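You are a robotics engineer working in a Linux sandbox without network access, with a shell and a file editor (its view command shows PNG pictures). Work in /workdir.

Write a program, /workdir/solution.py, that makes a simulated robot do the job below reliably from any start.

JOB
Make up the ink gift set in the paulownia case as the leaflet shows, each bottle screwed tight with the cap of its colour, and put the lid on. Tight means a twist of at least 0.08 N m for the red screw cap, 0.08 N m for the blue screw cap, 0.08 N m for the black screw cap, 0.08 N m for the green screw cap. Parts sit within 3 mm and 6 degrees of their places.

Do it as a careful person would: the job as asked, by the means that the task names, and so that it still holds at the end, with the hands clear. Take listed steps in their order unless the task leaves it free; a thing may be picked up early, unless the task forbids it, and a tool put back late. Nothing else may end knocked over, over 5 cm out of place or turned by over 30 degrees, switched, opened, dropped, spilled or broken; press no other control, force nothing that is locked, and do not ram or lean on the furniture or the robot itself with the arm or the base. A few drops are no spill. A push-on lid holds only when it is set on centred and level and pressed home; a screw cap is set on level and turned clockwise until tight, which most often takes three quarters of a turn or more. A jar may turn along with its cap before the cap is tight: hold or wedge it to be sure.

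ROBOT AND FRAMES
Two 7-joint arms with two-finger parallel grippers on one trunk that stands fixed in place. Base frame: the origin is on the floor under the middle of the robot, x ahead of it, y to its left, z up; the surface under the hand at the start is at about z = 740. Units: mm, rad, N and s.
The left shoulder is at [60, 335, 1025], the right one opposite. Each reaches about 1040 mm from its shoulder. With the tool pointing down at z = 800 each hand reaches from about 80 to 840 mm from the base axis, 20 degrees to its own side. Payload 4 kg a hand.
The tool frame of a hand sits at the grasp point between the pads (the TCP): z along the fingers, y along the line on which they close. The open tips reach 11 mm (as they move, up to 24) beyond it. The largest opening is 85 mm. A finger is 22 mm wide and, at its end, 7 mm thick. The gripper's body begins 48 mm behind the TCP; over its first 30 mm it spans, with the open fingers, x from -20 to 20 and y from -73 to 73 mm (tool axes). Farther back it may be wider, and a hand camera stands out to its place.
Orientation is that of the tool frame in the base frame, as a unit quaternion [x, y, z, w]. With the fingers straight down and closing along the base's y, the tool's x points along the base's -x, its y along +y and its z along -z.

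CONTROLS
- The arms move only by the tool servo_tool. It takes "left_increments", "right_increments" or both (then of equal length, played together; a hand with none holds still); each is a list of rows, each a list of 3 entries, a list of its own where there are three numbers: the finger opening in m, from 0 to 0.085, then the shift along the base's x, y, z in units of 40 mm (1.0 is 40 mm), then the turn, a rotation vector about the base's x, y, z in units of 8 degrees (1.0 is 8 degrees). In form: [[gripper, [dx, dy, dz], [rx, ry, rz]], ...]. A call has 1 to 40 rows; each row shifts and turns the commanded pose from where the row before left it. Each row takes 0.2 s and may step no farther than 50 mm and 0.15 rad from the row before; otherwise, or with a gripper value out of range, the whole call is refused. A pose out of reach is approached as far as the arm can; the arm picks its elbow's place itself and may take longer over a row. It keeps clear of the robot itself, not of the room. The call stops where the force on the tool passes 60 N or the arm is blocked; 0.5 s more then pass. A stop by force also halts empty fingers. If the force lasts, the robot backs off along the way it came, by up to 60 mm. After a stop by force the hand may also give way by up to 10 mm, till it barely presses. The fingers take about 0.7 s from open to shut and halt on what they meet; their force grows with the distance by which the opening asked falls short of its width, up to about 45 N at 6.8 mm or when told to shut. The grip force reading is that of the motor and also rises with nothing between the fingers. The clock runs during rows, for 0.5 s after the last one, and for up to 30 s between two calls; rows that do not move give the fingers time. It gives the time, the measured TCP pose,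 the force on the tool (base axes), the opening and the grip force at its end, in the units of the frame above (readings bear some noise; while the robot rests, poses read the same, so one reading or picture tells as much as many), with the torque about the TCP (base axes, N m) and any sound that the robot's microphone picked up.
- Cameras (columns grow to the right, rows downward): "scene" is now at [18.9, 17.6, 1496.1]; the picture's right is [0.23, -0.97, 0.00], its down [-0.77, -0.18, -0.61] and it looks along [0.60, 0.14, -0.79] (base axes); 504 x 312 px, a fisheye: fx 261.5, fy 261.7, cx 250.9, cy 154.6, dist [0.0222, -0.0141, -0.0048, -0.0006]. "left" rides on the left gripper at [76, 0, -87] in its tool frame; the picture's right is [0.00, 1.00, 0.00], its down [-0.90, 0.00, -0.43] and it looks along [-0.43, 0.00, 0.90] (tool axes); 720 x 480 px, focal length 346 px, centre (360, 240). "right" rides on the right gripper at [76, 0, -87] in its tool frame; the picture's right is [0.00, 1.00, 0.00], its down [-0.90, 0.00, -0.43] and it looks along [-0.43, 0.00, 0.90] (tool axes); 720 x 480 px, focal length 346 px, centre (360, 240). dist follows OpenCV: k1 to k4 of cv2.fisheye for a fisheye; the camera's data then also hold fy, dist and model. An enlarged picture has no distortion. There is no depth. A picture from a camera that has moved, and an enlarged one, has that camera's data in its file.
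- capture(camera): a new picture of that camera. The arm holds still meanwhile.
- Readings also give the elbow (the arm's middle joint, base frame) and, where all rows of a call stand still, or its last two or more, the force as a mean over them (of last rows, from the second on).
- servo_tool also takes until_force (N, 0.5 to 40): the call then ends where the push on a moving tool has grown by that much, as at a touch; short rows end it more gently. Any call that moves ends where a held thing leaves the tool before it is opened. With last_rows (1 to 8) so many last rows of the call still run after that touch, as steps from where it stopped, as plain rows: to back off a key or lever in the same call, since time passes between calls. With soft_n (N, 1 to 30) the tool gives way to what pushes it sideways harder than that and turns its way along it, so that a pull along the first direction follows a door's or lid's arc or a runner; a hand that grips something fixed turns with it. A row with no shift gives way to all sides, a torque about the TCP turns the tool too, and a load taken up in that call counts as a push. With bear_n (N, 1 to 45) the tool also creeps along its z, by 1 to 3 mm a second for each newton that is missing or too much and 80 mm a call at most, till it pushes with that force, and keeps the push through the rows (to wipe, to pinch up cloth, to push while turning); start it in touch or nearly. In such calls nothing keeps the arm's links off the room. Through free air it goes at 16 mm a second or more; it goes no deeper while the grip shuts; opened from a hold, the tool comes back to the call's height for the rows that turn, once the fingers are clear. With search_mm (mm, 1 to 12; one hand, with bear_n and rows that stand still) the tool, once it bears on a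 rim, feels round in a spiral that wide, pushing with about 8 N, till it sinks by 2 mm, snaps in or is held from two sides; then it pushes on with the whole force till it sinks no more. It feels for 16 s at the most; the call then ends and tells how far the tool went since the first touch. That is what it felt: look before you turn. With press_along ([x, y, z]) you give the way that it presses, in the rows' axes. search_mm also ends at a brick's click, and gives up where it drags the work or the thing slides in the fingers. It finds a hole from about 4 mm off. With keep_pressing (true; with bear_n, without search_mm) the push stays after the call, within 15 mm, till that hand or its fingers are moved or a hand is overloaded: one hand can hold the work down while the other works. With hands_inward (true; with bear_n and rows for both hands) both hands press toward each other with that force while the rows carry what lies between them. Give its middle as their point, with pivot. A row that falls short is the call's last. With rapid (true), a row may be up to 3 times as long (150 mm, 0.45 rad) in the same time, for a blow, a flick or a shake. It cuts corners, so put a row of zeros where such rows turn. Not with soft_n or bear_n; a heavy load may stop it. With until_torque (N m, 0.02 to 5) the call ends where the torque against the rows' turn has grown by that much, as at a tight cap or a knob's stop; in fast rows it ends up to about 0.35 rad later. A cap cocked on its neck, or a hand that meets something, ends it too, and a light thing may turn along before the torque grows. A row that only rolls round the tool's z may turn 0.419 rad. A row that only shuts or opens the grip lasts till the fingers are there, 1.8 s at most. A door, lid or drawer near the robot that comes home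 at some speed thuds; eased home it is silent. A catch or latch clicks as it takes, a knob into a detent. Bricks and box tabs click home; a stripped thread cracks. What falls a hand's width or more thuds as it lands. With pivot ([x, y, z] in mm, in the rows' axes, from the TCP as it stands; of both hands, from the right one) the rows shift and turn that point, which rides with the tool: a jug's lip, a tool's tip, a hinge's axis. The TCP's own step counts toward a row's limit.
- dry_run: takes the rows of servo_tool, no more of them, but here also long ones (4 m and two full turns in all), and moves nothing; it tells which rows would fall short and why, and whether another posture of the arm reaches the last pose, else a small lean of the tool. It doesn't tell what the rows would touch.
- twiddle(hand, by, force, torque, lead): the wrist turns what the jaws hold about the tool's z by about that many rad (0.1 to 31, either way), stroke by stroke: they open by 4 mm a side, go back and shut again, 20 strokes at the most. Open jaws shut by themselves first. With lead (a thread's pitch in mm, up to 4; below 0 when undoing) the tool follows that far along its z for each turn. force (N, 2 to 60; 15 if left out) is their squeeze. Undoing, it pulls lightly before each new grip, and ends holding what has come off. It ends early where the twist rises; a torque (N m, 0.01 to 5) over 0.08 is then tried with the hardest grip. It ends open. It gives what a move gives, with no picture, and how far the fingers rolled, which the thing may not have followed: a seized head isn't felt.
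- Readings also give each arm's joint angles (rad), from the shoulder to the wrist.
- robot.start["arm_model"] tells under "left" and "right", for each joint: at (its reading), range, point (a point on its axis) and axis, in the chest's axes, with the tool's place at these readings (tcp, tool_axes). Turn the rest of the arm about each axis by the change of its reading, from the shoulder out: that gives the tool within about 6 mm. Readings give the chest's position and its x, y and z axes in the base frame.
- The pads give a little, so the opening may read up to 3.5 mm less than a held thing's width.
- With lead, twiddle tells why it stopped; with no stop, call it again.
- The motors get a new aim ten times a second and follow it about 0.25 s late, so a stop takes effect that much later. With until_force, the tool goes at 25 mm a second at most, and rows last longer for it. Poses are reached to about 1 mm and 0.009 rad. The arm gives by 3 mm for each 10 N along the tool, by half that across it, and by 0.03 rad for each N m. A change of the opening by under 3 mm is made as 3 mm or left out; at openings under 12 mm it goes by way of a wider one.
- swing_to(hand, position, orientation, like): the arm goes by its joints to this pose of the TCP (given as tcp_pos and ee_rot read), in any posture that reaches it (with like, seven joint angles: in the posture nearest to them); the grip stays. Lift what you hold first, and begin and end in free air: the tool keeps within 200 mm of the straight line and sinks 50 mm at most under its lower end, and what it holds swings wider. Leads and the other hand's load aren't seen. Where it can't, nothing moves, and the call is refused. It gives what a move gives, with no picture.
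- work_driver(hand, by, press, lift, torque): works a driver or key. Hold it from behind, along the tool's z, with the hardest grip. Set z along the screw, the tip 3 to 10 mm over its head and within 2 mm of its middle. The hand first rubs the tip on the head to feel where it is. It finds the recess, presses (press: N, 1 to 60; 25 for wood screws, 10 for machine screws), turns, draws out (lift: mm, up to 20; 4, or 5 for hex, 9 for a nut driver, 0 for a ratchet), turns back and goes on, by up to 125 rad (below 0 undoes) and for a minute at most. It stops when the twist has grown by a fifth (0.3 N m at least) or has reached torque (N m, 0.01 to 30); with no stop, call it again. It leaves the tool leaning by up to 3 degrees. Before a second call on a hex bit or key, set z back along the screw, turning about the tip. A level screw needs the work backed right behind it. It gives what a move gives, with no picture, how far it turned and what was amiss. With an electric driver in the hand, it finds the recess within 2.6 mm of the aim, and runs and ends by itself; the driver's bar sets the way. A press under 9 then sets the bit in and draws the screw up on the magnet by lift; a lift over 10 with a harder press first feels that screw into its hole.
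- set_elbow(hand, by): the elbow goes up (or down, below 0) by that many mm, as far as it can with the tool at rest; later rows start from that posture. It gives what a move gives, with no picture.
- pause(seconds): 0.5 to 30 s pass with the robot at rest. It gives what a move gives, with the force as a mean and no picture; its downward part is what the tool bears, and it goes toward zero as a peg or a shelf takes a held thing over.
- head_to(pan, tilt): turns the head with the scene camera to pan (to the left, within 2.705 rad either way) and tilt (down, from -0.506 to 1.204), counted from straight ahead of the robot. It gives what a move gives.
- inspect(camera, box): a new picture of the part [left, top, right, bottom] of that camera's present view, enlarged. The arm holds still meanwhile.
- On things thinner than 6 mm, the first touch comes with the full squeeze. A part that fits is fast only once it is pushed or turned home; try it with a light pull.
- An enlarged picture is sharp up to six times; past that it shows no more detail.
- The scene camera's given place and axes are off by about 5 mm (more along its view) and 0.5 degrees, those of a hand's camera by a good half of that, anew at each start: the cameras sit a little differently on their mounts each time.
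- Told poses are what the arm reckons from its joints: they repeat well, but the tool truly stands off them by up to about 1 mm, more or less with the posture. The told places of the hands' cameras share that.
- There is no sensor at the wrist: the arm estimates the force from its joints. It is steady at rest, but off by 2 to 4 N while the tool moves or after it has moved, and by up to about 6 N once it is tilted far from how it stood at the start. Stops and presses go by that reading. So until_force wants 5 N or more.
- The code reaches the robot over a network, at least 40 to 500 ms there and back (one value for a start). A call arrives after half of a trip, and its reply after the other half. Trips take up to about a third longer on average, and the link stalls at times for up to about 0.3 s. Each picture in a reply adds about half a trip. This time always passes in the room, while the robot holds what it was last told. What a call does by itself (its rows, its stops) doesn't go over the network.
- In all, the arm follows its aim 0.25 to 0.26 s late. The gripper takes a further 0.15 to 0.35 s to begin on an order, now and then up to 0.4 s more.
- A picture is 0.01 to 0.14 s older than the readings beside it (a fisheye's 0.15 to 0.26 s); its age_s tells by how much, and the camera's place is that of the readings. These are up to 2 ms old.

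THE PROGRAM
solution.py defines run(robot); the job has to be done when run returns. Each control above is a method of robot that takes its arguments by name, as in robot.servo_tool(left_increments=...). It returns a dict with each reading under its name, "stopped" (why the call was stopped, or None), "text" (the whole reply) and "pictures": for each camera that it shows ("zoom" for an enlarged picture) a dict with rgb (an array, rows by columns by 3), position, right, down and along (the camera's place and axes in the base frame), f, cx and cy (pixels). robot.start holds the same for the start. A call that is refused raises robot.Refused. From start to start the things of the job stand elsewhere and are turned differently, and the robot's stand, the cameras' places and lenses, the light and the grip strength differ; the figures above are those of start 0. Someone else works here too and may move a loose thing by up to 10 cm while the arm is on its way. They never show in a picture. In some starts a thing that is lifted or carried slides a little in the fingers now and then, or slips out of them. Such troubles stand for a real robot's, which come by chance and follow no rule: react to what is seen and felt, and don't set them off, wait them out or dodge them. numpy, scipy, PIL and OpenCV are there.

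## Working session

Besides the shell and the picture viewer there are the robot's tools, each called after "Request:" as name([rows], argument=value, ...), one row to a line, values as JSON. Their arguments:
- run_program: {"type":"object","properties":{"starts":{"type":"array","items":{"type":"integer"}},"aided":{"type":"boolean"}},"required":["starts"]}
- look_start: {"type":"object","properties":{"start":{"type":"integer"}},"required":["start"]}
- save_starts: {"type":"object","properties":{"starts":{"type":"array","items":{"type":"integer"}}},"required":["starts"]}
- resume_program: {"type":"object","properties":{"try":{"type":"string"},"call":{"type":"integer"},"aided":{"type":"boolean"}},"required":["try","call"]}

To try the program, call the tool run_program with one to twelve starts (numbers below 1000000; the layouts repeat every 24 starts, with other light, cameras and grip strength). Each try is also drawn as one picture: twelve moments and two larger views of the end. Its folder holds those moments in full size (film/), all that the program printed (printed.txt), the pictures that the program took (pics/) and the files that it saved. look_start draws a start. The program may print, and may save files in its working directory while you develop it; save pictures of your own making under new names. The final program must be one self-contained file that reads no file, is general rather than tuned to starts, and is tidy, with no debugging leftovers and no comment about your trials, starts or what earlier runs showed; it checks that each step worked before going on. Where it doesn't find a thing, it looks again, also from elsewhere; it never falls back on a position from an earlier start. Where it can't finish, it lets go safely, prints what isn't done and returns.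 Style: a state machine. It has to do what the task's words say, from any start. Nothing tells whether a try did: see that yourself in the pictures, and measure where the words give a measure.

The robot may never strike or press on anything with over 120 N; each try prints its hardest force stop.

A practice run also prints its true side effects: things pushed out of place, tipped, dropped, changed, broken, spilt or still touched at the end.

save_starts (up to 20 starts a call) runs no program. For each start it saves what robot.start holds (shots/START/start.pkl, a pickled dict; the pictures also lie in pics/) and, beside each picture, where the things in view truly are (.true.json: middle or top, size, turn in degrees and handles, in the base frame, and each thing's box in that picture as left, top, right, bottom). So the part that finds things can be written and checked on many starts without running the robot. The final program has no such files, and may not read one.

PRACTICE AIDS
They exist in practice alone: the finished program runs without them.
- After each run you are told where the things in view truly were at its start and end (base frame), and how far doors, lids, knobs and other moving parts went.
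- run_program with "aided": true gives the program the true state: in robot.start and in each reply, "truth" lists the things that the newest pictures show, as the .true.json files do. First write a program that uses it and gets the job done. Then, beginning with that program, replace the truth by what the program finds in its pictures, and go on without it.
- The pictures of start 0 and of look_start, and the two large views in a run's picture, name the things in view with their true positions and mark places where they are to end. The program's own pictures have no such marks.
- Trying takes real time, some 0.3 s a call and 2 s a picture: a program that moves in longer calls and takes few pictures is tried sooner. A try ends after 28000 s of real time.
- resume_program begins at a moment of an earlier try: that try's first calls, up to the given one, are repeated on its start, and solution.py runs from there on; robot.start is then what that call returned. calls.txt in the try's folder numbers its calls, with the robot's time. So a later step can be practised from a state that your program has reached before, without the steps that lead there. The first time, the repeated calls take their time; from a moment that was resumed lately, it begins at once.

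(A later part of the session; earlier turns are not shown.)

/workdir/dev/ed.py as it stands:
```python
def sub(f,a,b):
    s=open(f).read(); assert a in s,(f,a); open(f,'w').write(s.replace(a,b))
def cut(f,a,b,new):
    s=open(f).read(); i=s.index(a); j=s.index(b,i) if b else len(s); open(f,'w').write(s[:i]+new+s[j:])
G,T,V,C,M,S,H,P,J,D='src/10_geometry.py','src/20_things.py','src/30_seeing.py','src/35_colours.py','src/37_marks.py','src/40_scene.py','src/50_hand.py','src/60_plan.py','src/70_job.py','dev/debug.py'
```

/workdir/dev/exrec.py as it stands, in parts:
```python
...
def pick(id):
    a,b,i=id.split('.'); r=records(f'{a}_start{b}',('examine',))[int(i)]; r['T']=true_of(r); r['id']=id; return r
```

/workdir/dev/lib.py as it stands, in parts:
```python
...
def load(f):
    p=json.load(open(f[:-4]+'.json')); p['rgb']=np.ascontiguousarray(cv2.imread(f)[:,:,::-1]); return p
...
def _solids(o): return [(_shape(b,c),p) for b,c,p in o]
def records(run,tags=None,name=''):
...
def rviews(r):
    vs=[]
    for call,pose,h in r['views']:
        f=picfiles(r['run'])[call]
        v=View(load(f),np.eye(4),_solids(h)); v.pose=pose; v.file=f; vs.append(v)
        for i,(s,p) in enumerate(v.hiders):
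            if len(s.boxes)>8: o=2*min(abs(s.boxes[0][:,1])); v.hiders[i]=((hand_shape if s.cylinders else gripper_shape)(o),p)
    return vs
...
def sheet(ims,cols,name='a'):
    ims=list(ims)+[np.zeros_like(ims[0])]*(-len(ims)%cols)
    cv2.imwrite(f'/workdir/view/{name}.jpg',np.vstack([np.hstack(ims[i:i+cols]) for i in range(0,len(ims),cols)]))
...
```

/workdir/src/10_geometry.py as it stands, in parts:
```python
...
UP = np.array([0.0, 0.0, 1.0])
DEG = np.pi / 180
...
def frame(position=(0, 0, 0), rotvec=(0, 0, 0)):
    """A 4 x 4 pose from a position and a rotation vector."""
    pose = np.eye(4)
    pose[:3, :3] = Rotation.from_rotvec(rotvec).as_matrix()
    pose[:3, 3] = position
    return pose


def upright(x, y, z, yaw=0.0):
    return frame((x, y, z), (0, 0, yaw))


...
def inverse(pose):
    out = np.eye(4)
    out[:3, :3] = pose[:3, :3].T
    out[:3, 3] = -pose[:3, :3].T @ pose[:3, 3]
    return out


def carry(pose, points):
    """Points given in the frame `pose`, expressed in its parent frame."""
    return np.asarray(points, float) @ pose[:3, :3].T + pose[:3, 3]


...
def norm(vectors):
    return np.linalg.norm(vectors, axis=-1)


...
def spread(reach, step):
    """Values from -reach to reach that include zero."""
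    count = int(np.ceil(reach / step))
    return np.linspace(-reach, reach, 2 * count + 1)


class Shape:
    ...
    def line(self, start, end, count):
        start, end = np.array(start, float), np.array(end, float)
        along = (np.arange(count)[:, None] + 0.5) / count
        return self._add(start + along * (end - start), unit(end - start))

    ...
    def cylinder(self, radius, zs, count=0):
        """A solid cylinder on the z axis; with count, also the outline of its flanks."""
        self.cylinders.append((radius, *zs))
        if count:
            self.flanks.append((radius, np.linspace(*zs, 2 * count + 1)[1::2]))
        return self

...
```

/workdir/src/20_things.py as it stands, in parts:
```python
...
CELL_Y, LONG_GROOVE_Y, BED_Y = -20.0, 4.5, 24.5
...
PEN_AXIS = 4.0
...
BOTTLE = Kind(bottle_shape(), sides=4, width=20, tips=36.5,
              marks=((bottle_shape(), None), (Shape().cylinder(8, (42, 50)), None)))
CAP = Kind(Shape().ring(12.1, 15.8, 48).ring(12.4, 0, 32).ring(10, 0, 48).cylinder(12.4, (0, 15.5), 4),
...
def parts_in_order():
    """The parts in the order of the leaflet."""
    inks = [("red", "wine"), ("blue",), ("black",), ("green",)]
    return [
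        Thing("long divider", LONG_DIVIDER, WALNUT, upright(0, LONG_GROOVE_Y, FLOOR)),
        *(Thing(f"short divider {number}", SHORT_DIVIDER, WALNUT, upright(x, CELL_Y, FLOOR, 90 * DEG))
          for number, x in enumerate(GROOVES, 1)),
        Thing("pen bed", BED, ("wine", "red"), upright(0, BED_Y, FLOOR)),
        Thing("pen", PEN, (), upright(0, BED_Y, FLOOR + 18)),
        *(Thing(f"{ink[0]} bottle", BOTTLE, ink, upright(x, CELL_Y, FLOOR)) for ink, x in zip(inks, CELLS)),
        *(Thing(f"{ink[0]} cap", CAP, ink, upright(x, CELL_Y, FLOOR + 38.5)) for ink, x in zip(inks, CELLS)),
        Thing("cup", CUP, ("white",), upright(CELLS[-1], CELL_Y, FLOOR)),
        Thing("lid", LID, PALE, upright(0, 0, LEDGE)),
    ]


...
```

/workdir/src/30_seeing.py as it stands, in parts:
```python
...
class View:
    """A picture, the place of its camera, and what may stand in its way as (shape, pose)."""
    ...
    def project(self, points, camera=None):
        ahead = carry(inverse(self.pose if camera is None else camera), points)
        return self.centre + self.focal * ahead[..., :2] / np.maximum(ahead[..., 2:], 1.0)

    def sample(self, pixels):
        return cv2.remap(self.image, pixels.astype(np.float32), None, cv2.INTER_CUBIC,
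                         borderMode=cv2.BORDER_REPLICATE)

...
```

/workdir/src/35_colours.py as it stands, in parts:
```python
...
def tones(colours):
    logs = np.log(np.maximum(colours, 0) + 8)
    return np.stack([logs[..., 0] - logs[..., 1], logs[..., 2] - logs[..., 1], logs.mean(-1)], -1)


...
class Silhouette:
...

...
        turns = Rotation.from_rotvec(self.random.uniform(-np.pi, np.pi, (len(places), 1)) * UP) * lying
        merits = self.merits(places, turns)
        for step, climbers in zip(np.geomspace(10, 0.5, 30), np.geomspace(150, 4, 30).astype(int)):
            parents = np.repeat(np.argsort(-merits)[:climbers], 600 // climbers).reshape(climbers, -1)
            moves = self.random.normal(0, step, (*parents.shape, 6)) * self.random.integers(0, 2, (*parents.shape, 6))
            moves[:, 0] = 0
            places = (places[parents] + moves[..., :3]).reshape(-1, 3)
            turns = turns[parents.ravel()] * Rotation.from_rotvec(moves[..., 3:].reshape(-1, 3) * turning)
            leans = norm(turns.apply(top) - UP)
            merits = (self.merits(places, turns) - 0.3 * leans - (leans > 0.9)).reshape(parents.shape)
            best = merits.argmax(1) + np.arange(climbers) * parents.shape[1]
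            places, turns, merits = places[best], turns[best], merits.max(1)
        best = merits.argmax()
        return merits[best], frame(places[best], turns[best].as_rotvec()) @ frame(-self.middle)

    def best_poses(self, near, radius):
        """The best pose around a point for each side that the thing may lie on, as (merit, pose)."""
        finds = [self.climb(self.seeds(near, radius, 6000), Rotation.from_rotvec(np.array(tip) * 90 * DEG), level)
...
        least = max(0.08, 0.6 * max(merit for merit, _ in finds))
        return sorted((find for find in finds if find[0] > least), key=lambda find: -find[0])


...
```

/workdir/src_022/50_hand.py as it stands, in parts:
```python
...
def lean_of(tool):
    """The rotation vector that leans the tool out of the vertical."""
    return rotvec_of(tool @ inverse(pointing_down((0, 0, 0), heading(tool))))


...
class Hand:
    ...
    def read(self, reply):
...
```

View /workdir/view/a.jpg

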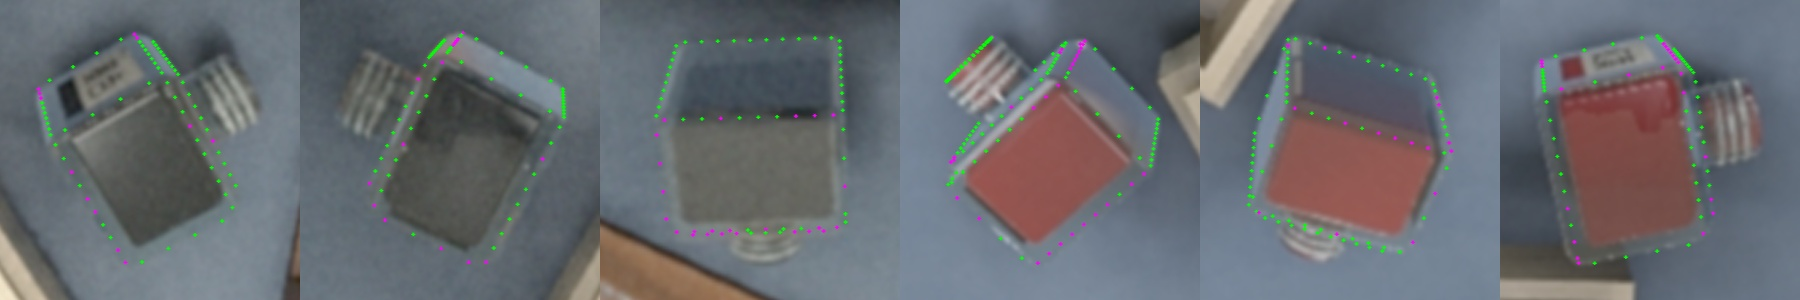

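```bash
cd /workdir; export OMP_NUM_THREADS=1 OPENBLAS_NUM_THREADS=1; python3 - <<'E'
exec(open('dev/ed.py').read())
sub(C,'''    def climb(self, places, lying):
        """Climbs from the places to the best pose that lies about that way. Gives the merit and the pose."""
''','''    def climb(self, places, lying, level):
        """Climbs from the places to the best pose that lies that way, level or not. Gives merit and pose."""
        top = lying.apply(UP, inverse=True)
        turning = (np.abs(top) if level else 1) / self.levers
''')
sub(C,"reshape(-1, 3) / self.levers)","reshape(-1, 3) * turning)")
sub(C,"turns.apply(lying.apply(UP, inverse=True))","turns.apply(top)")
sub(C,'''90 * DEG))
                 for tip in ((0, 0, 0), (1, 0, 0), (2, 0, 0), (3, 0, 0), (0, 1, 0))]''','''90 * DEG), level)
                 for tip in ((0, 0, 0), (1, 0, 0), (2, 0, 0), (3, 0, 0), (0, 1, 0)) for level in (True, False)]''')
sub(C,"0.5 * max(merit","0.6 * max(merit")
sub(T,"cylinder(8.4, (48, 50))","cylinder(8, (42, 50))")
E
python3 dev/t_exam.py 022.{24.14,26.4,30.5,31.6,33.11,30.6}; python3 - <<'E'
exec(open('/workdir/dev/lib.py').read())
for d in sorted(glob.glob('/workdir/runs/01[5-9]*')):
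    run=os.path.basename(d)
    try: R=records(run,('anchor',))
    except Exception: continue
    for r in R[::-1]:
        T={t['name']:t for t in r['truth'] or []}
        if 'gift glass pen' in T and 'flocked pen bed' in T:
            b,p=T['flocked pen bed'],T['gift glass pen']; o=carry(inverse(upright(*b['centre'],b['yaw']*DEG)),p['centre'])
            m=[l.split('[')[1].split()[:2] for l in open(d+'/log.txt') if l.startswith('   pen [')]
            if norm(o)<30: print(run,o,m,end=' || ')
            break
print(p)
E
```

```text
BAD 022.24.14 black bottle [694.0, 12.0, 761.0] tilt 90: found err 4.2 tilt 88 moved 51 18s
      m3.53 s0.73 w76 e3 t90 | m3.53 s0.71 w89 e4 t88 | m3.44 s0.76 w87 e3 t90 | m3.41 s0.72 w88 e5 t88 | m3.35 s0.52 w7 e11 t128 | m3.30 s0.49 w-8 e8 t5
5 of 6
016_start0 [-0.02 -1.   10.  ] [] || 016_start1 [ 2.11 -0.75 10.  ] [] || 016_start2 [ 0.99  0.1  10.  ] [] || 016_start3 [ 0. -1. 10.] [] || 016_start4 [ 1.  0. 10.] [] || 016_start5 [ 1.03 -0.96 10.  ] [] || 017_start13 [ 1.    0.02 10.  ] [['-2.54', '-0.89']] || 017_start14 [ 1.89  0.65 10.  ] [['0.51', '0.49']] || 017_start4 [ 1.    0.03 10.  ] [['-3.99', '1.03']] || 017_start5 [ 1.08 -0.91 10.  ] [['-3.50', '0.50']] || 017_start6 [ 0.  0. 10.] [['-3.50', '1.50']] || 017_start7 [ 0.09 -1.   10.  ] [['-2.55', '-1.93']] || 018_start14 [ 2.98  1.05 10.  ] [] || 019_start10 [ 0.87  1.11 10.  ] [['-3.48', '2.03']] || 019_start11 [ 1.  1. 10.] [['2.02', '1.98']] || 019_start15 [-0.09 -1.   10.  ] [['0.96', '-2.02']] || 019_start17 [ 3.96  1.14 10.  ] [['-3.53', '1.44']] || 019_start19 [ 1.03 -0.96 10.  ] [['-3.99', '1.03']] || 019_start20 [ 1.96  1.07 10.  ] [['-3.46', '2.56']] || 019_start21 [-0. -1. 10.] [['1.00', '-0.51']] || 019_start23 [ 3.98 -1.07 10.  ] [['-1.00', '0.51']] || 019_start8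 [ 1.    0.02 10.  ] [['4.50', '0.04']] || 019_start9 [ 2.  0. 10.] [['-3.02', '-0.37']] || {'name': 'gift glass pen', 'centre': [588.0, 99.0, 767.0], 'size': [10.0, 10.0, 158.0], 'yaw': -90.0, 'tilt': 88, 'foot_top_z': [759.0, 775.0]}
```

```bash
cd /workdir; export OMP_NUM_THREADS=1 OPENBLAS_NUM_THREADS=1; cat > dev/t_pen3.py <<'E'
exec(open('/workdir/dev/lib.py').read())
def strip(v,pose,k=4):
    pts=carry(pose,np.concatenate(np.meshgrid(spread(92,1/k),spread(7,1/k),[PEN_AXIS]),-1)); im=v.sample(v.project(pts))
    im=(255*(np.clip(im[:,:,::-1],0,255)/255.)**0.6).astype(np.uint8).copy()
    for x in (-79,79): cv2.line(im,((92+x)*k,0),((92+x)*k,10),(0,255,0))
    return im
def cases(run):
    out=[]
    try: R=records(run,('anchor',))
    except Exception: return out
    for f in sorted(glob.glob(f'/workdir/runs/{run}/state*.pkl')):
        s=pickle.load(open(f,'rb'))
        if s['part']=='pen' and s['state'] in ('ALIGN','CHECK'):
            c=int(f[:-4].split('state')[-1]); r=next(r for r in R if r['views'][0][0]>c); T={t['name']:t for t in r['truth']}
            if 'gift glass pen' in T: out.append((s,r,T))
    return out
if __name__=='__main__' and len(sys.argv)==1:
  ims=[]
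  for d in sorted(glob.glob('/workdir/runs/01[7-9]*')):
    run=os.path.basename(d); line=run
    for s,r,T in cases(run):
        c=np.array(T['gift glass pen']['centre']); b=T['flocked pen bed']; B=upright(*b['centre'],b['yaw']*DEG)
        if s['state']=='ALIGN': line+=f"  inhand err {carry(inverse(r['pivot']@s['extra']['hold']),c)-4*UP} over bed {carry(inverse(B),c)[0]:.1f} lean {norm(lean_of(r['pivot']))/DEG:.0f}"
        else:
            line+=f" end {carry(inverse(B),c)[0]:.1f}"; ims.append(strip(rviews(r)[0],r['pose']@upright(0,BED_Y,23)))
    print(line)
  sheet(ims,2)
E
python3 dev/t_pen3.py
```

```text
017_start13  inhand err [-0.39 -0.35 -0.61] over bed 1.0 lean 0 end 1.0
017_start14  inhand err [ 1.45  0.42 -0.16] over bed 2.0 lean 1 end 1.0
017_start4  inhand err [ 0.28 -0.24 -0.11] over bed 1.0 lean 0 end 0.0
017_start5  inhand err [1.19 0.12 0.3 ] over bed -0.0 lean 0 end 0.0
017_start6  inhand err [-0.15 -0.06  0.07] over bed 0.0 lean 1 end 0.0
017_start7  inhand err [-0.22  0.16 -0.38] over bed 0.9 lean 0 end 0.0
018_start14
019_start10  inhand err [ 1.87 -0.14  0.88] over bed 1.0 lean 0 end 0.0
019_start11  inhand err [ 0.67  0.59 -0.47] over bed 1.0 lean 0 end 0.0
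019_start12
019_start15  inhand err [ 2.12 -0.14 -0.51] over bed 1.0 lean 0 end 0.0
019_start17  inhand err [1.61 0.99 0.2 ] over bed 0.0 lean 0 end -0.0
019_start19  inhand err [ 0.35  0.39 -0.29] over bed 1.0 lean 0 end 1.0
019_start20  inhand err [ 0.84 -0.14  0.79] over bed 0.0 lean 0 end 1.0
019_start21  inhand err [ 0.51  0.42 -0.47] over bed 0.0 lean 6 end -1.0
019_start22
019_start23  inhand err [ 1.15 -0.01  0.97] over bed 1.0 lean 0 end 1.0
019_start8  inhand err [ 1.2  -1.02 -0.34] over bed 1.0 lean 0 end 1.0
019_start9  inhand err [0.96 0.36 0.53] over bed 1.0 lean 0 end 1.0
```

View /workdir/view/a.jpg

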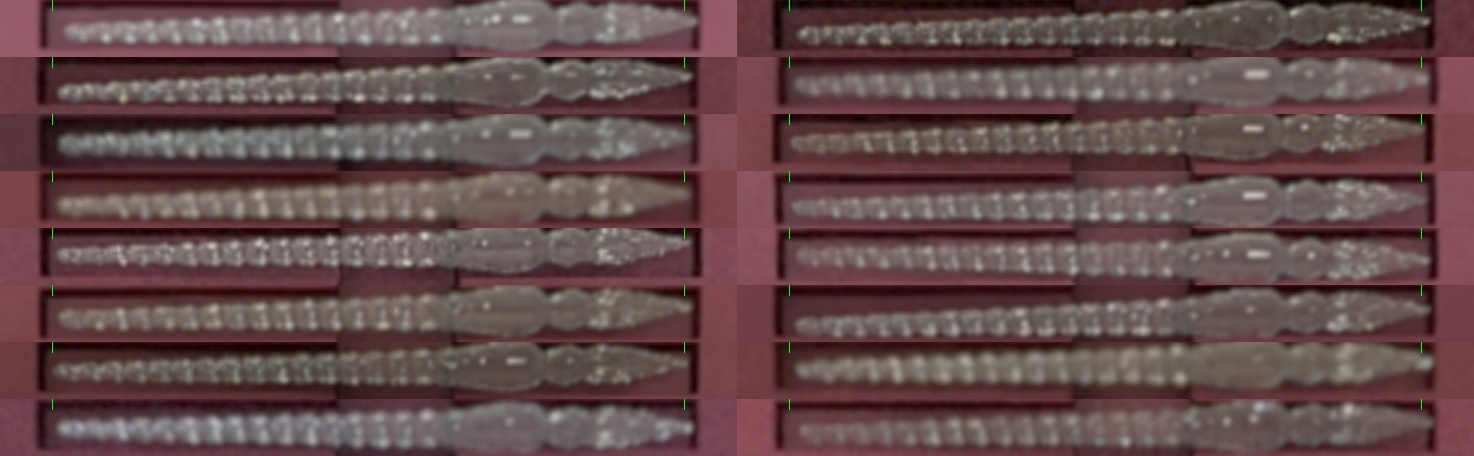

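```bash
cd /workdir; export OMP_NUM_THREADS=1 OPENBLAS_NUM_THREADS=1; cat > dev/t_creep.py <<'E'
exec(open('/workdir/dev/lib.py').read())
import re
for run in sys.argv[1:]:
    st=[(int(m[3]),m[1][:4]+' '+m[2]) for l in open(f'/workdir/runs/{run}/log.txt') if (m:=re.match(r'== (\w+) (.*) call (\d+)',l))]
    last=None; line=run; bed=None
    for r in records(run,('anchor',)):
        T={t['name']:t for t in r['truth'] or []}; bed=T.get('flocked pen bed',bed)
        if 'gift glass pen' in T and 'flocked pen bed' in T and abs(T['gift glass pen']['centre'][2]-767)<1:
            p=T['gift glass pen']; o=carry(inverse(upright(*bed['centre'],bed['yaw']*DEG)),p['centre']); k=(round(o[0]),p['yaw']//8,bed['centre'][1])
            if k!=last: line+=f" | {[s for c,s in st if c<r['views'][0][0]][-1]} {o[0]:.0f} y{p['yaw']:.0f} bed{bed['centre'][1]:.0f}"
            last=k
    print(line[:900])
E
python3 dev/t_creep.py 019_start17 019_start23 019_start20 019_start9
```

```text
019_start17 | CHEC pen -0 y-90 bed-2 | CHEC red bottle 1 y-90 bed-2 | CHEC blue cap 2 y-91 bed-1 | PRES black cap 1 y-90 bed-2 | CHEC black cap 2 y-90 bed-1 | CHEC black cap 3 y-91 bed-1 | CHEC green cap 2 y-90 bed-1 | CHEC green cap 3 y-91 bed-1 | CHEC cup 4 y-90 bed0
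019_start23 | CHEC pen 1 y0 bed-49 | CHEC red cap 1 y-1 bed-49 | CHEC red cap 2 y0 bed-48 | CHEC red cap 2 y-1 bed-48 | CHEC black cap 3 y-2 bed-47 | CHEC black cap 2 y-2 bed-48 | CHEC black cap 3 y-2 bed-49 | CHEC black cap 4 y-2 bed-48 | CHEC green cap 3 y-2 bed-48 | CHEC green cap 4 y-2 bed-48
019_start20 | CHEC pen 1 y-91 bed-1 | CHEC red bottle 1 y-91 bed0 | CHEC green bottle 0 y-91 bed-1 | CHEC red cap 1 y-91 bed-1 | CHEC red cap 1 y-92 bed0 | CHEC black cap 2 y-92 bed1 | CHEC green cap 1 y-92 bed1 | CHEC green cap 2 y-93 bed1 | CHEC cup 2 y-92 bed2
019_start9 | CHEC pen 1 y-90 bed100 | CHEC blue bottle 2 y-90 bed100 | CHEC red cap 2 y-90 bed99 | CHEC red cap 1 y-92 bed99 | CHEC red cap 2 y-91 bed100 | CHEC red cap 1 y-91 bed99 | CHEC blue cap 2 y-90 bed100 | CHEC blue cap 2 y-91 bed101 | CHEC black cap 1 y-90 bed100 | CHEC black cap 2 y-91 bed101 | CHEC black cap 2 y-91 bed102 | CHEC black cap 2 y-91 bed101
```

```bash
cd /workdir; export OMP_NUM_THREADS=1 OPENBLAS_NUM_THREADS=1; cat > dev/t_pen4.py <<'E'
exec(open('/workdir/dev/exrec.py').read()); sys.argv.append('x'); exec(open('/workdir/dev/t_pen3.py').read())
Dt=[]
for d in sorted(glob.glob('/workdir/runs/01[79]*')):
    for s,r,T in cases(os.path.basename(d)):
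        if s['state']=='CHECK': Dt.append(('bed',rviews(r)[:1],r['pose']@upright(1,BED_Y,23)))
for a,yaw in zip(open('dev/pens.txt').read().split(),(-117,0,-84,-85,-96.5,-90,-84,-91,-95,-88)):
    r=pick(a)
    if yaw: Dt.append((a,rviews(r)[:3],upright(*r['T']['centre'],yaw*DEG)@frame(-4*UP)))
for n,vs,p in Dt:
    for v in vs: v.image=v.image.astype(np.float32)
pickle.dump([(n,[vars(v)|dict(hiders=[(s.boxes,s.cylinders,q) for s,q in v.hiders]) for v in vs],p) for n,vs,p in Dt],open('/tmp/pens.pkl','wb'))
sheet([strip(v,p,3) for n,vs,p in Dt[16:] for v in vs],3)
E
python3 dev/t_pen4.py
```

```text
(no output)
```

View /workdir/view/a.jpg

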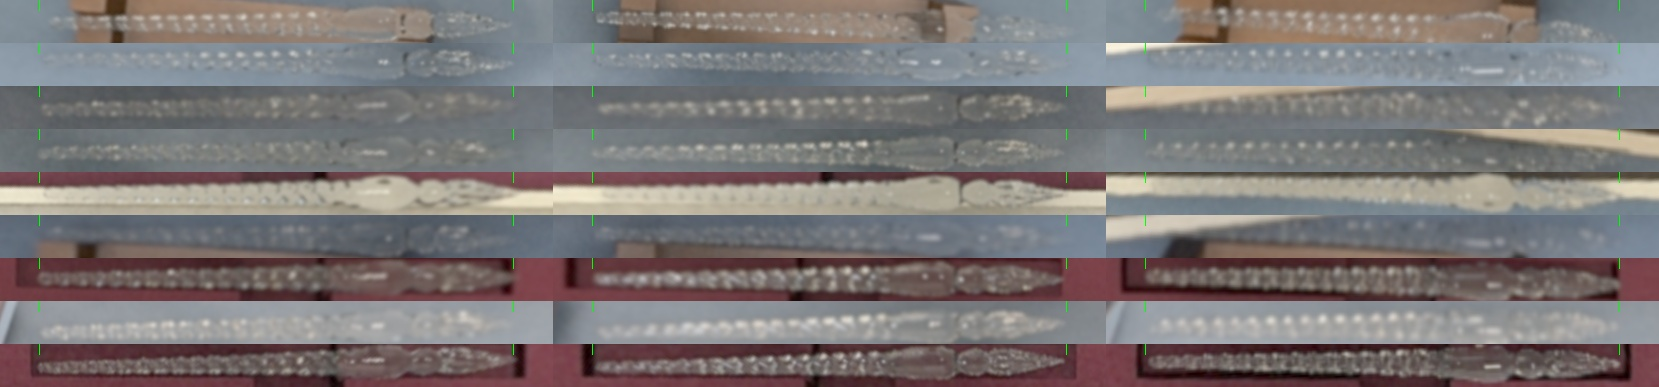

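```bash
cd /workdir; export OMP_NUM_THREADS=1 OPENBLAS_NUM_THREADS=1; cat > dev/t_pen5.py <<'E'
exec(open('/workdir/dev/lib.py').read())
def mk(d):
    v=View.__new__(View); vars(v).update(d); v.hiders=_solids(v.hiders); return v
Dt=[(n,[mk(d) for d in vs],p) for n,vs,p in pickle.load(open('/tmp/pens.pkl','rb'))]
step=.5; along,across=np.meshgrid(spread(90,step),spread(8,step))
def feats(v,p):
    pts=carry(p,np.concatenate(np.meshgrid(spread(100,step),spread(11,step),[4]),-1)); light=tones(v.sample(v.project(pts)))[...,2].astype(np.float32)
    th=cv2.morphologyEx(light,cv2.MORPH_TOPHAT,np.ones((1,9)))
    ac=cv2.morphologyEx(cv2.blur(light,(3,1)),cv2.MORPH_TOPHAT,np.ones((25,1)))
    return np.clip(th/.15,0,1)**2, np.clip(th/.06,0,1)**2, np.clip(ac/.1,0,1)**2
F=[[[feats(v,p@upright(0,0,0,y*DEG)) for y in spread(1.8,.6)] for v in vs] for n,vs,p in Dt]
def pat(xs,rs):
    g=np.abs(across)<=np.interp(along,xs,rs); return np.float32(g/g.sum()-~g/(~g).sum())
P=dict(old=pat((-79,-77,20,21,52,53,62,80),(-1,2,4,-1,-1,3.5,4,-.1)),new=pat((-80,-79,16,17,44,45,62,79),(-1,2,4,-1,-1,3.5,4,-.1)),
  flat=pat((-80,-79,16,17,52,53,76,77),(-1,3.5,3.5,-1,-1,3.5,3.5,-1)),
  out=pat((-80,-79,16,33,43,60,79,80),(-1,2,4,5,3.5,4,1,-1)))
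for k,j in [('old',0),('new',0),('new',1),('flat',0),('flat',1),('out',2)]:
    E=[]
    for f in F:
        m=sum(np.max([cv2.matchTemplate(np.float32(y[j]),P[k],cv2.TM_CCORR).max(0) for y in v],0) for v in f); E.append(m.argmax()*step-10)
    print(k,j,np.array(E))
E
python3 dev/t_pen5.py
```

```text
old 0 [-3.5 -0.5 -5.  -4.5 -4.5 -3.  -4.5  3.5  0.  -4.5 -5.5 -4.5  0.  -2.   3.5  1.  -1.  -0.5  0.5 -1.5  2.  -2.5 -1.5  2.5  0. ]
new 0 [ 1.  -2.5 -2.   0.5  3.5 -0.5 -0.5 -1.   1.   2.5 -0.5  0.   1.5  2.5 -0.5  0.5  0.   0.  -1.5  4.5  4.5  0.5  0.5  5.   0.5]
new 1 [ 1.5 -2.   1.5  0.   4.  -0.5 -0.5 -1.   1.5  0.  -0.5  0.   4.   2.   0.   0.5  1.   0.5 -0.5  3.5  3.5  0.5  0.5  3.5  0.5]
flat 0 [ 3.5  2.5 -1.   2.5  2.5  1.   2.   4.   2.   2.5  2.   2.   1.5  3.5  2.5  5.5  0.5  4.5 -2.   4.   5.5  1.   2.   4.   1. ]
flat 1 [ 3.5 -1.  -1.   2.   2.5  0.5  2.   0.5  2.   2.5  2.5  2.   2.   3.   2.5  2.5  2.   4.   2.   3.   5.   1.   1.5  3.   1.5]
out 2 [ 2.  -3.5  0.5  1.   0.  -0.5  0.   1.   0.   1.5  0.   1.  -1.   0.5  0.5  2.   1.5  2.5  1.   0.5 -3.  -2.5 -0.5  3.   0.5]
```

```bash
cd /workdir; export OMP_NUM_THREADS=1 OPENBLAS_NUM_THREADS=1; python3 - <<'E'
s=open('dev/t_pen5.py').read(); exec(s[:s.index('for k,j in')])
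for j in (0,1):
 for w in (0,1,2,4):
  for b in (1,9):
    E=[]
    for f in F:
        m=sum(np.max([(cv2.matchTemplate(cv2.blur(np.float32(y[j]),(b,1)),P['new'],cv2.TM_CCORR)+w*cv2.matchTemplate(np.float32(y[2]),P['out'],cv2.TM_CCORR)).max(0) for y in v],0) for v in f); E.append(m.argmax()*step-10)
    E=np.array(E); print(j,w,b,'bed %.1f %.1f max %.1f'%(E[:16].mean(),E[:16].std(),abs(E[:16]).max()),E[16:])
E
```

```text
0 0 1 bed 0.3 1.6 max 3.5 [ 0.   0.  -1.5  4.5  4.5  0.5  0.5  5.   0.5]
0 0 9 bed 0.7 1.2 max 3.0 [ 0.5  1.5 -1.   3.5  5.   1.5 -0.5  4.5  1. ]
0 1 1 bed 0.6 1.2 max 2.5 [0.  3.5 0.5 1.  4.  0.  0.  3.5 0.5]
0 1 9 bed 0.6 1.0 max 2.0 [ 0.5  2.5  0.5  1.   4.  -0.5 -0.5  3.5  1. ]
0 2 1 bed 0.4 1.1 max 2.5 [ 1.   3.   1.   1.   4.  -0.5  0.   3.   0.5]
0 2 9 bed 0.6 1.0 max 2.0 [ 1.   2.5  1.   1.   4.  -1.  -0.5  3.   1. ]
0 4 1 bed 0.4 1.1 max 3.0 [ 1.   2.5  1.   0.5  4.  -2.  -0.5  3.   0.5]
0 4 9 bed 0.4 1.2 max 3.5 [ 1.5  2.5  1.   0.5  4.  -2.  -0.5  3.   0.5]
1 0 1 bed 0.7 1.6 max 4.0 [ 1.   0.5 -0.5  3.5  3.5  0.5  0.5  3.5  0.5]
1 0 9 bed 0.6 1.1 max 3.0 [ 1.   2.  -0.5  3.   3.5  1.5  1.   3.   0.5]
1 1 1 bed 0.2 1.1 max 2.5 [1.5 3.5 1.  0.5 4.  0.5 0.  3.  0.5]
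1 1 9 bed 0.5 1.0 max 2.0 [1.5 2.5 1.  0.5 4.  1.  0.  3.  1. ]
1 2 1 bed 0.3 1.1 max 3.0 [1.5 3.5 1.  0.  4.  0.  0.  3.  0.5]
1 2 9 bed 0.5 1.1 max 3.0 [ 1.5  2.5  1.   0.5  4.  -0.5  0.   3.   0.5]
1 4 1 bed 0.3 1.1 max 3.0 [ 1.5  3.5  1.   0.5  4.  -0.5 -0.5  3.   0.5]
1 4 9 bed 0.4 1.2 max 3.5 [ 1.5  2.5  1.   1.   4.  -1.  -0.5  3.   0.5]
```

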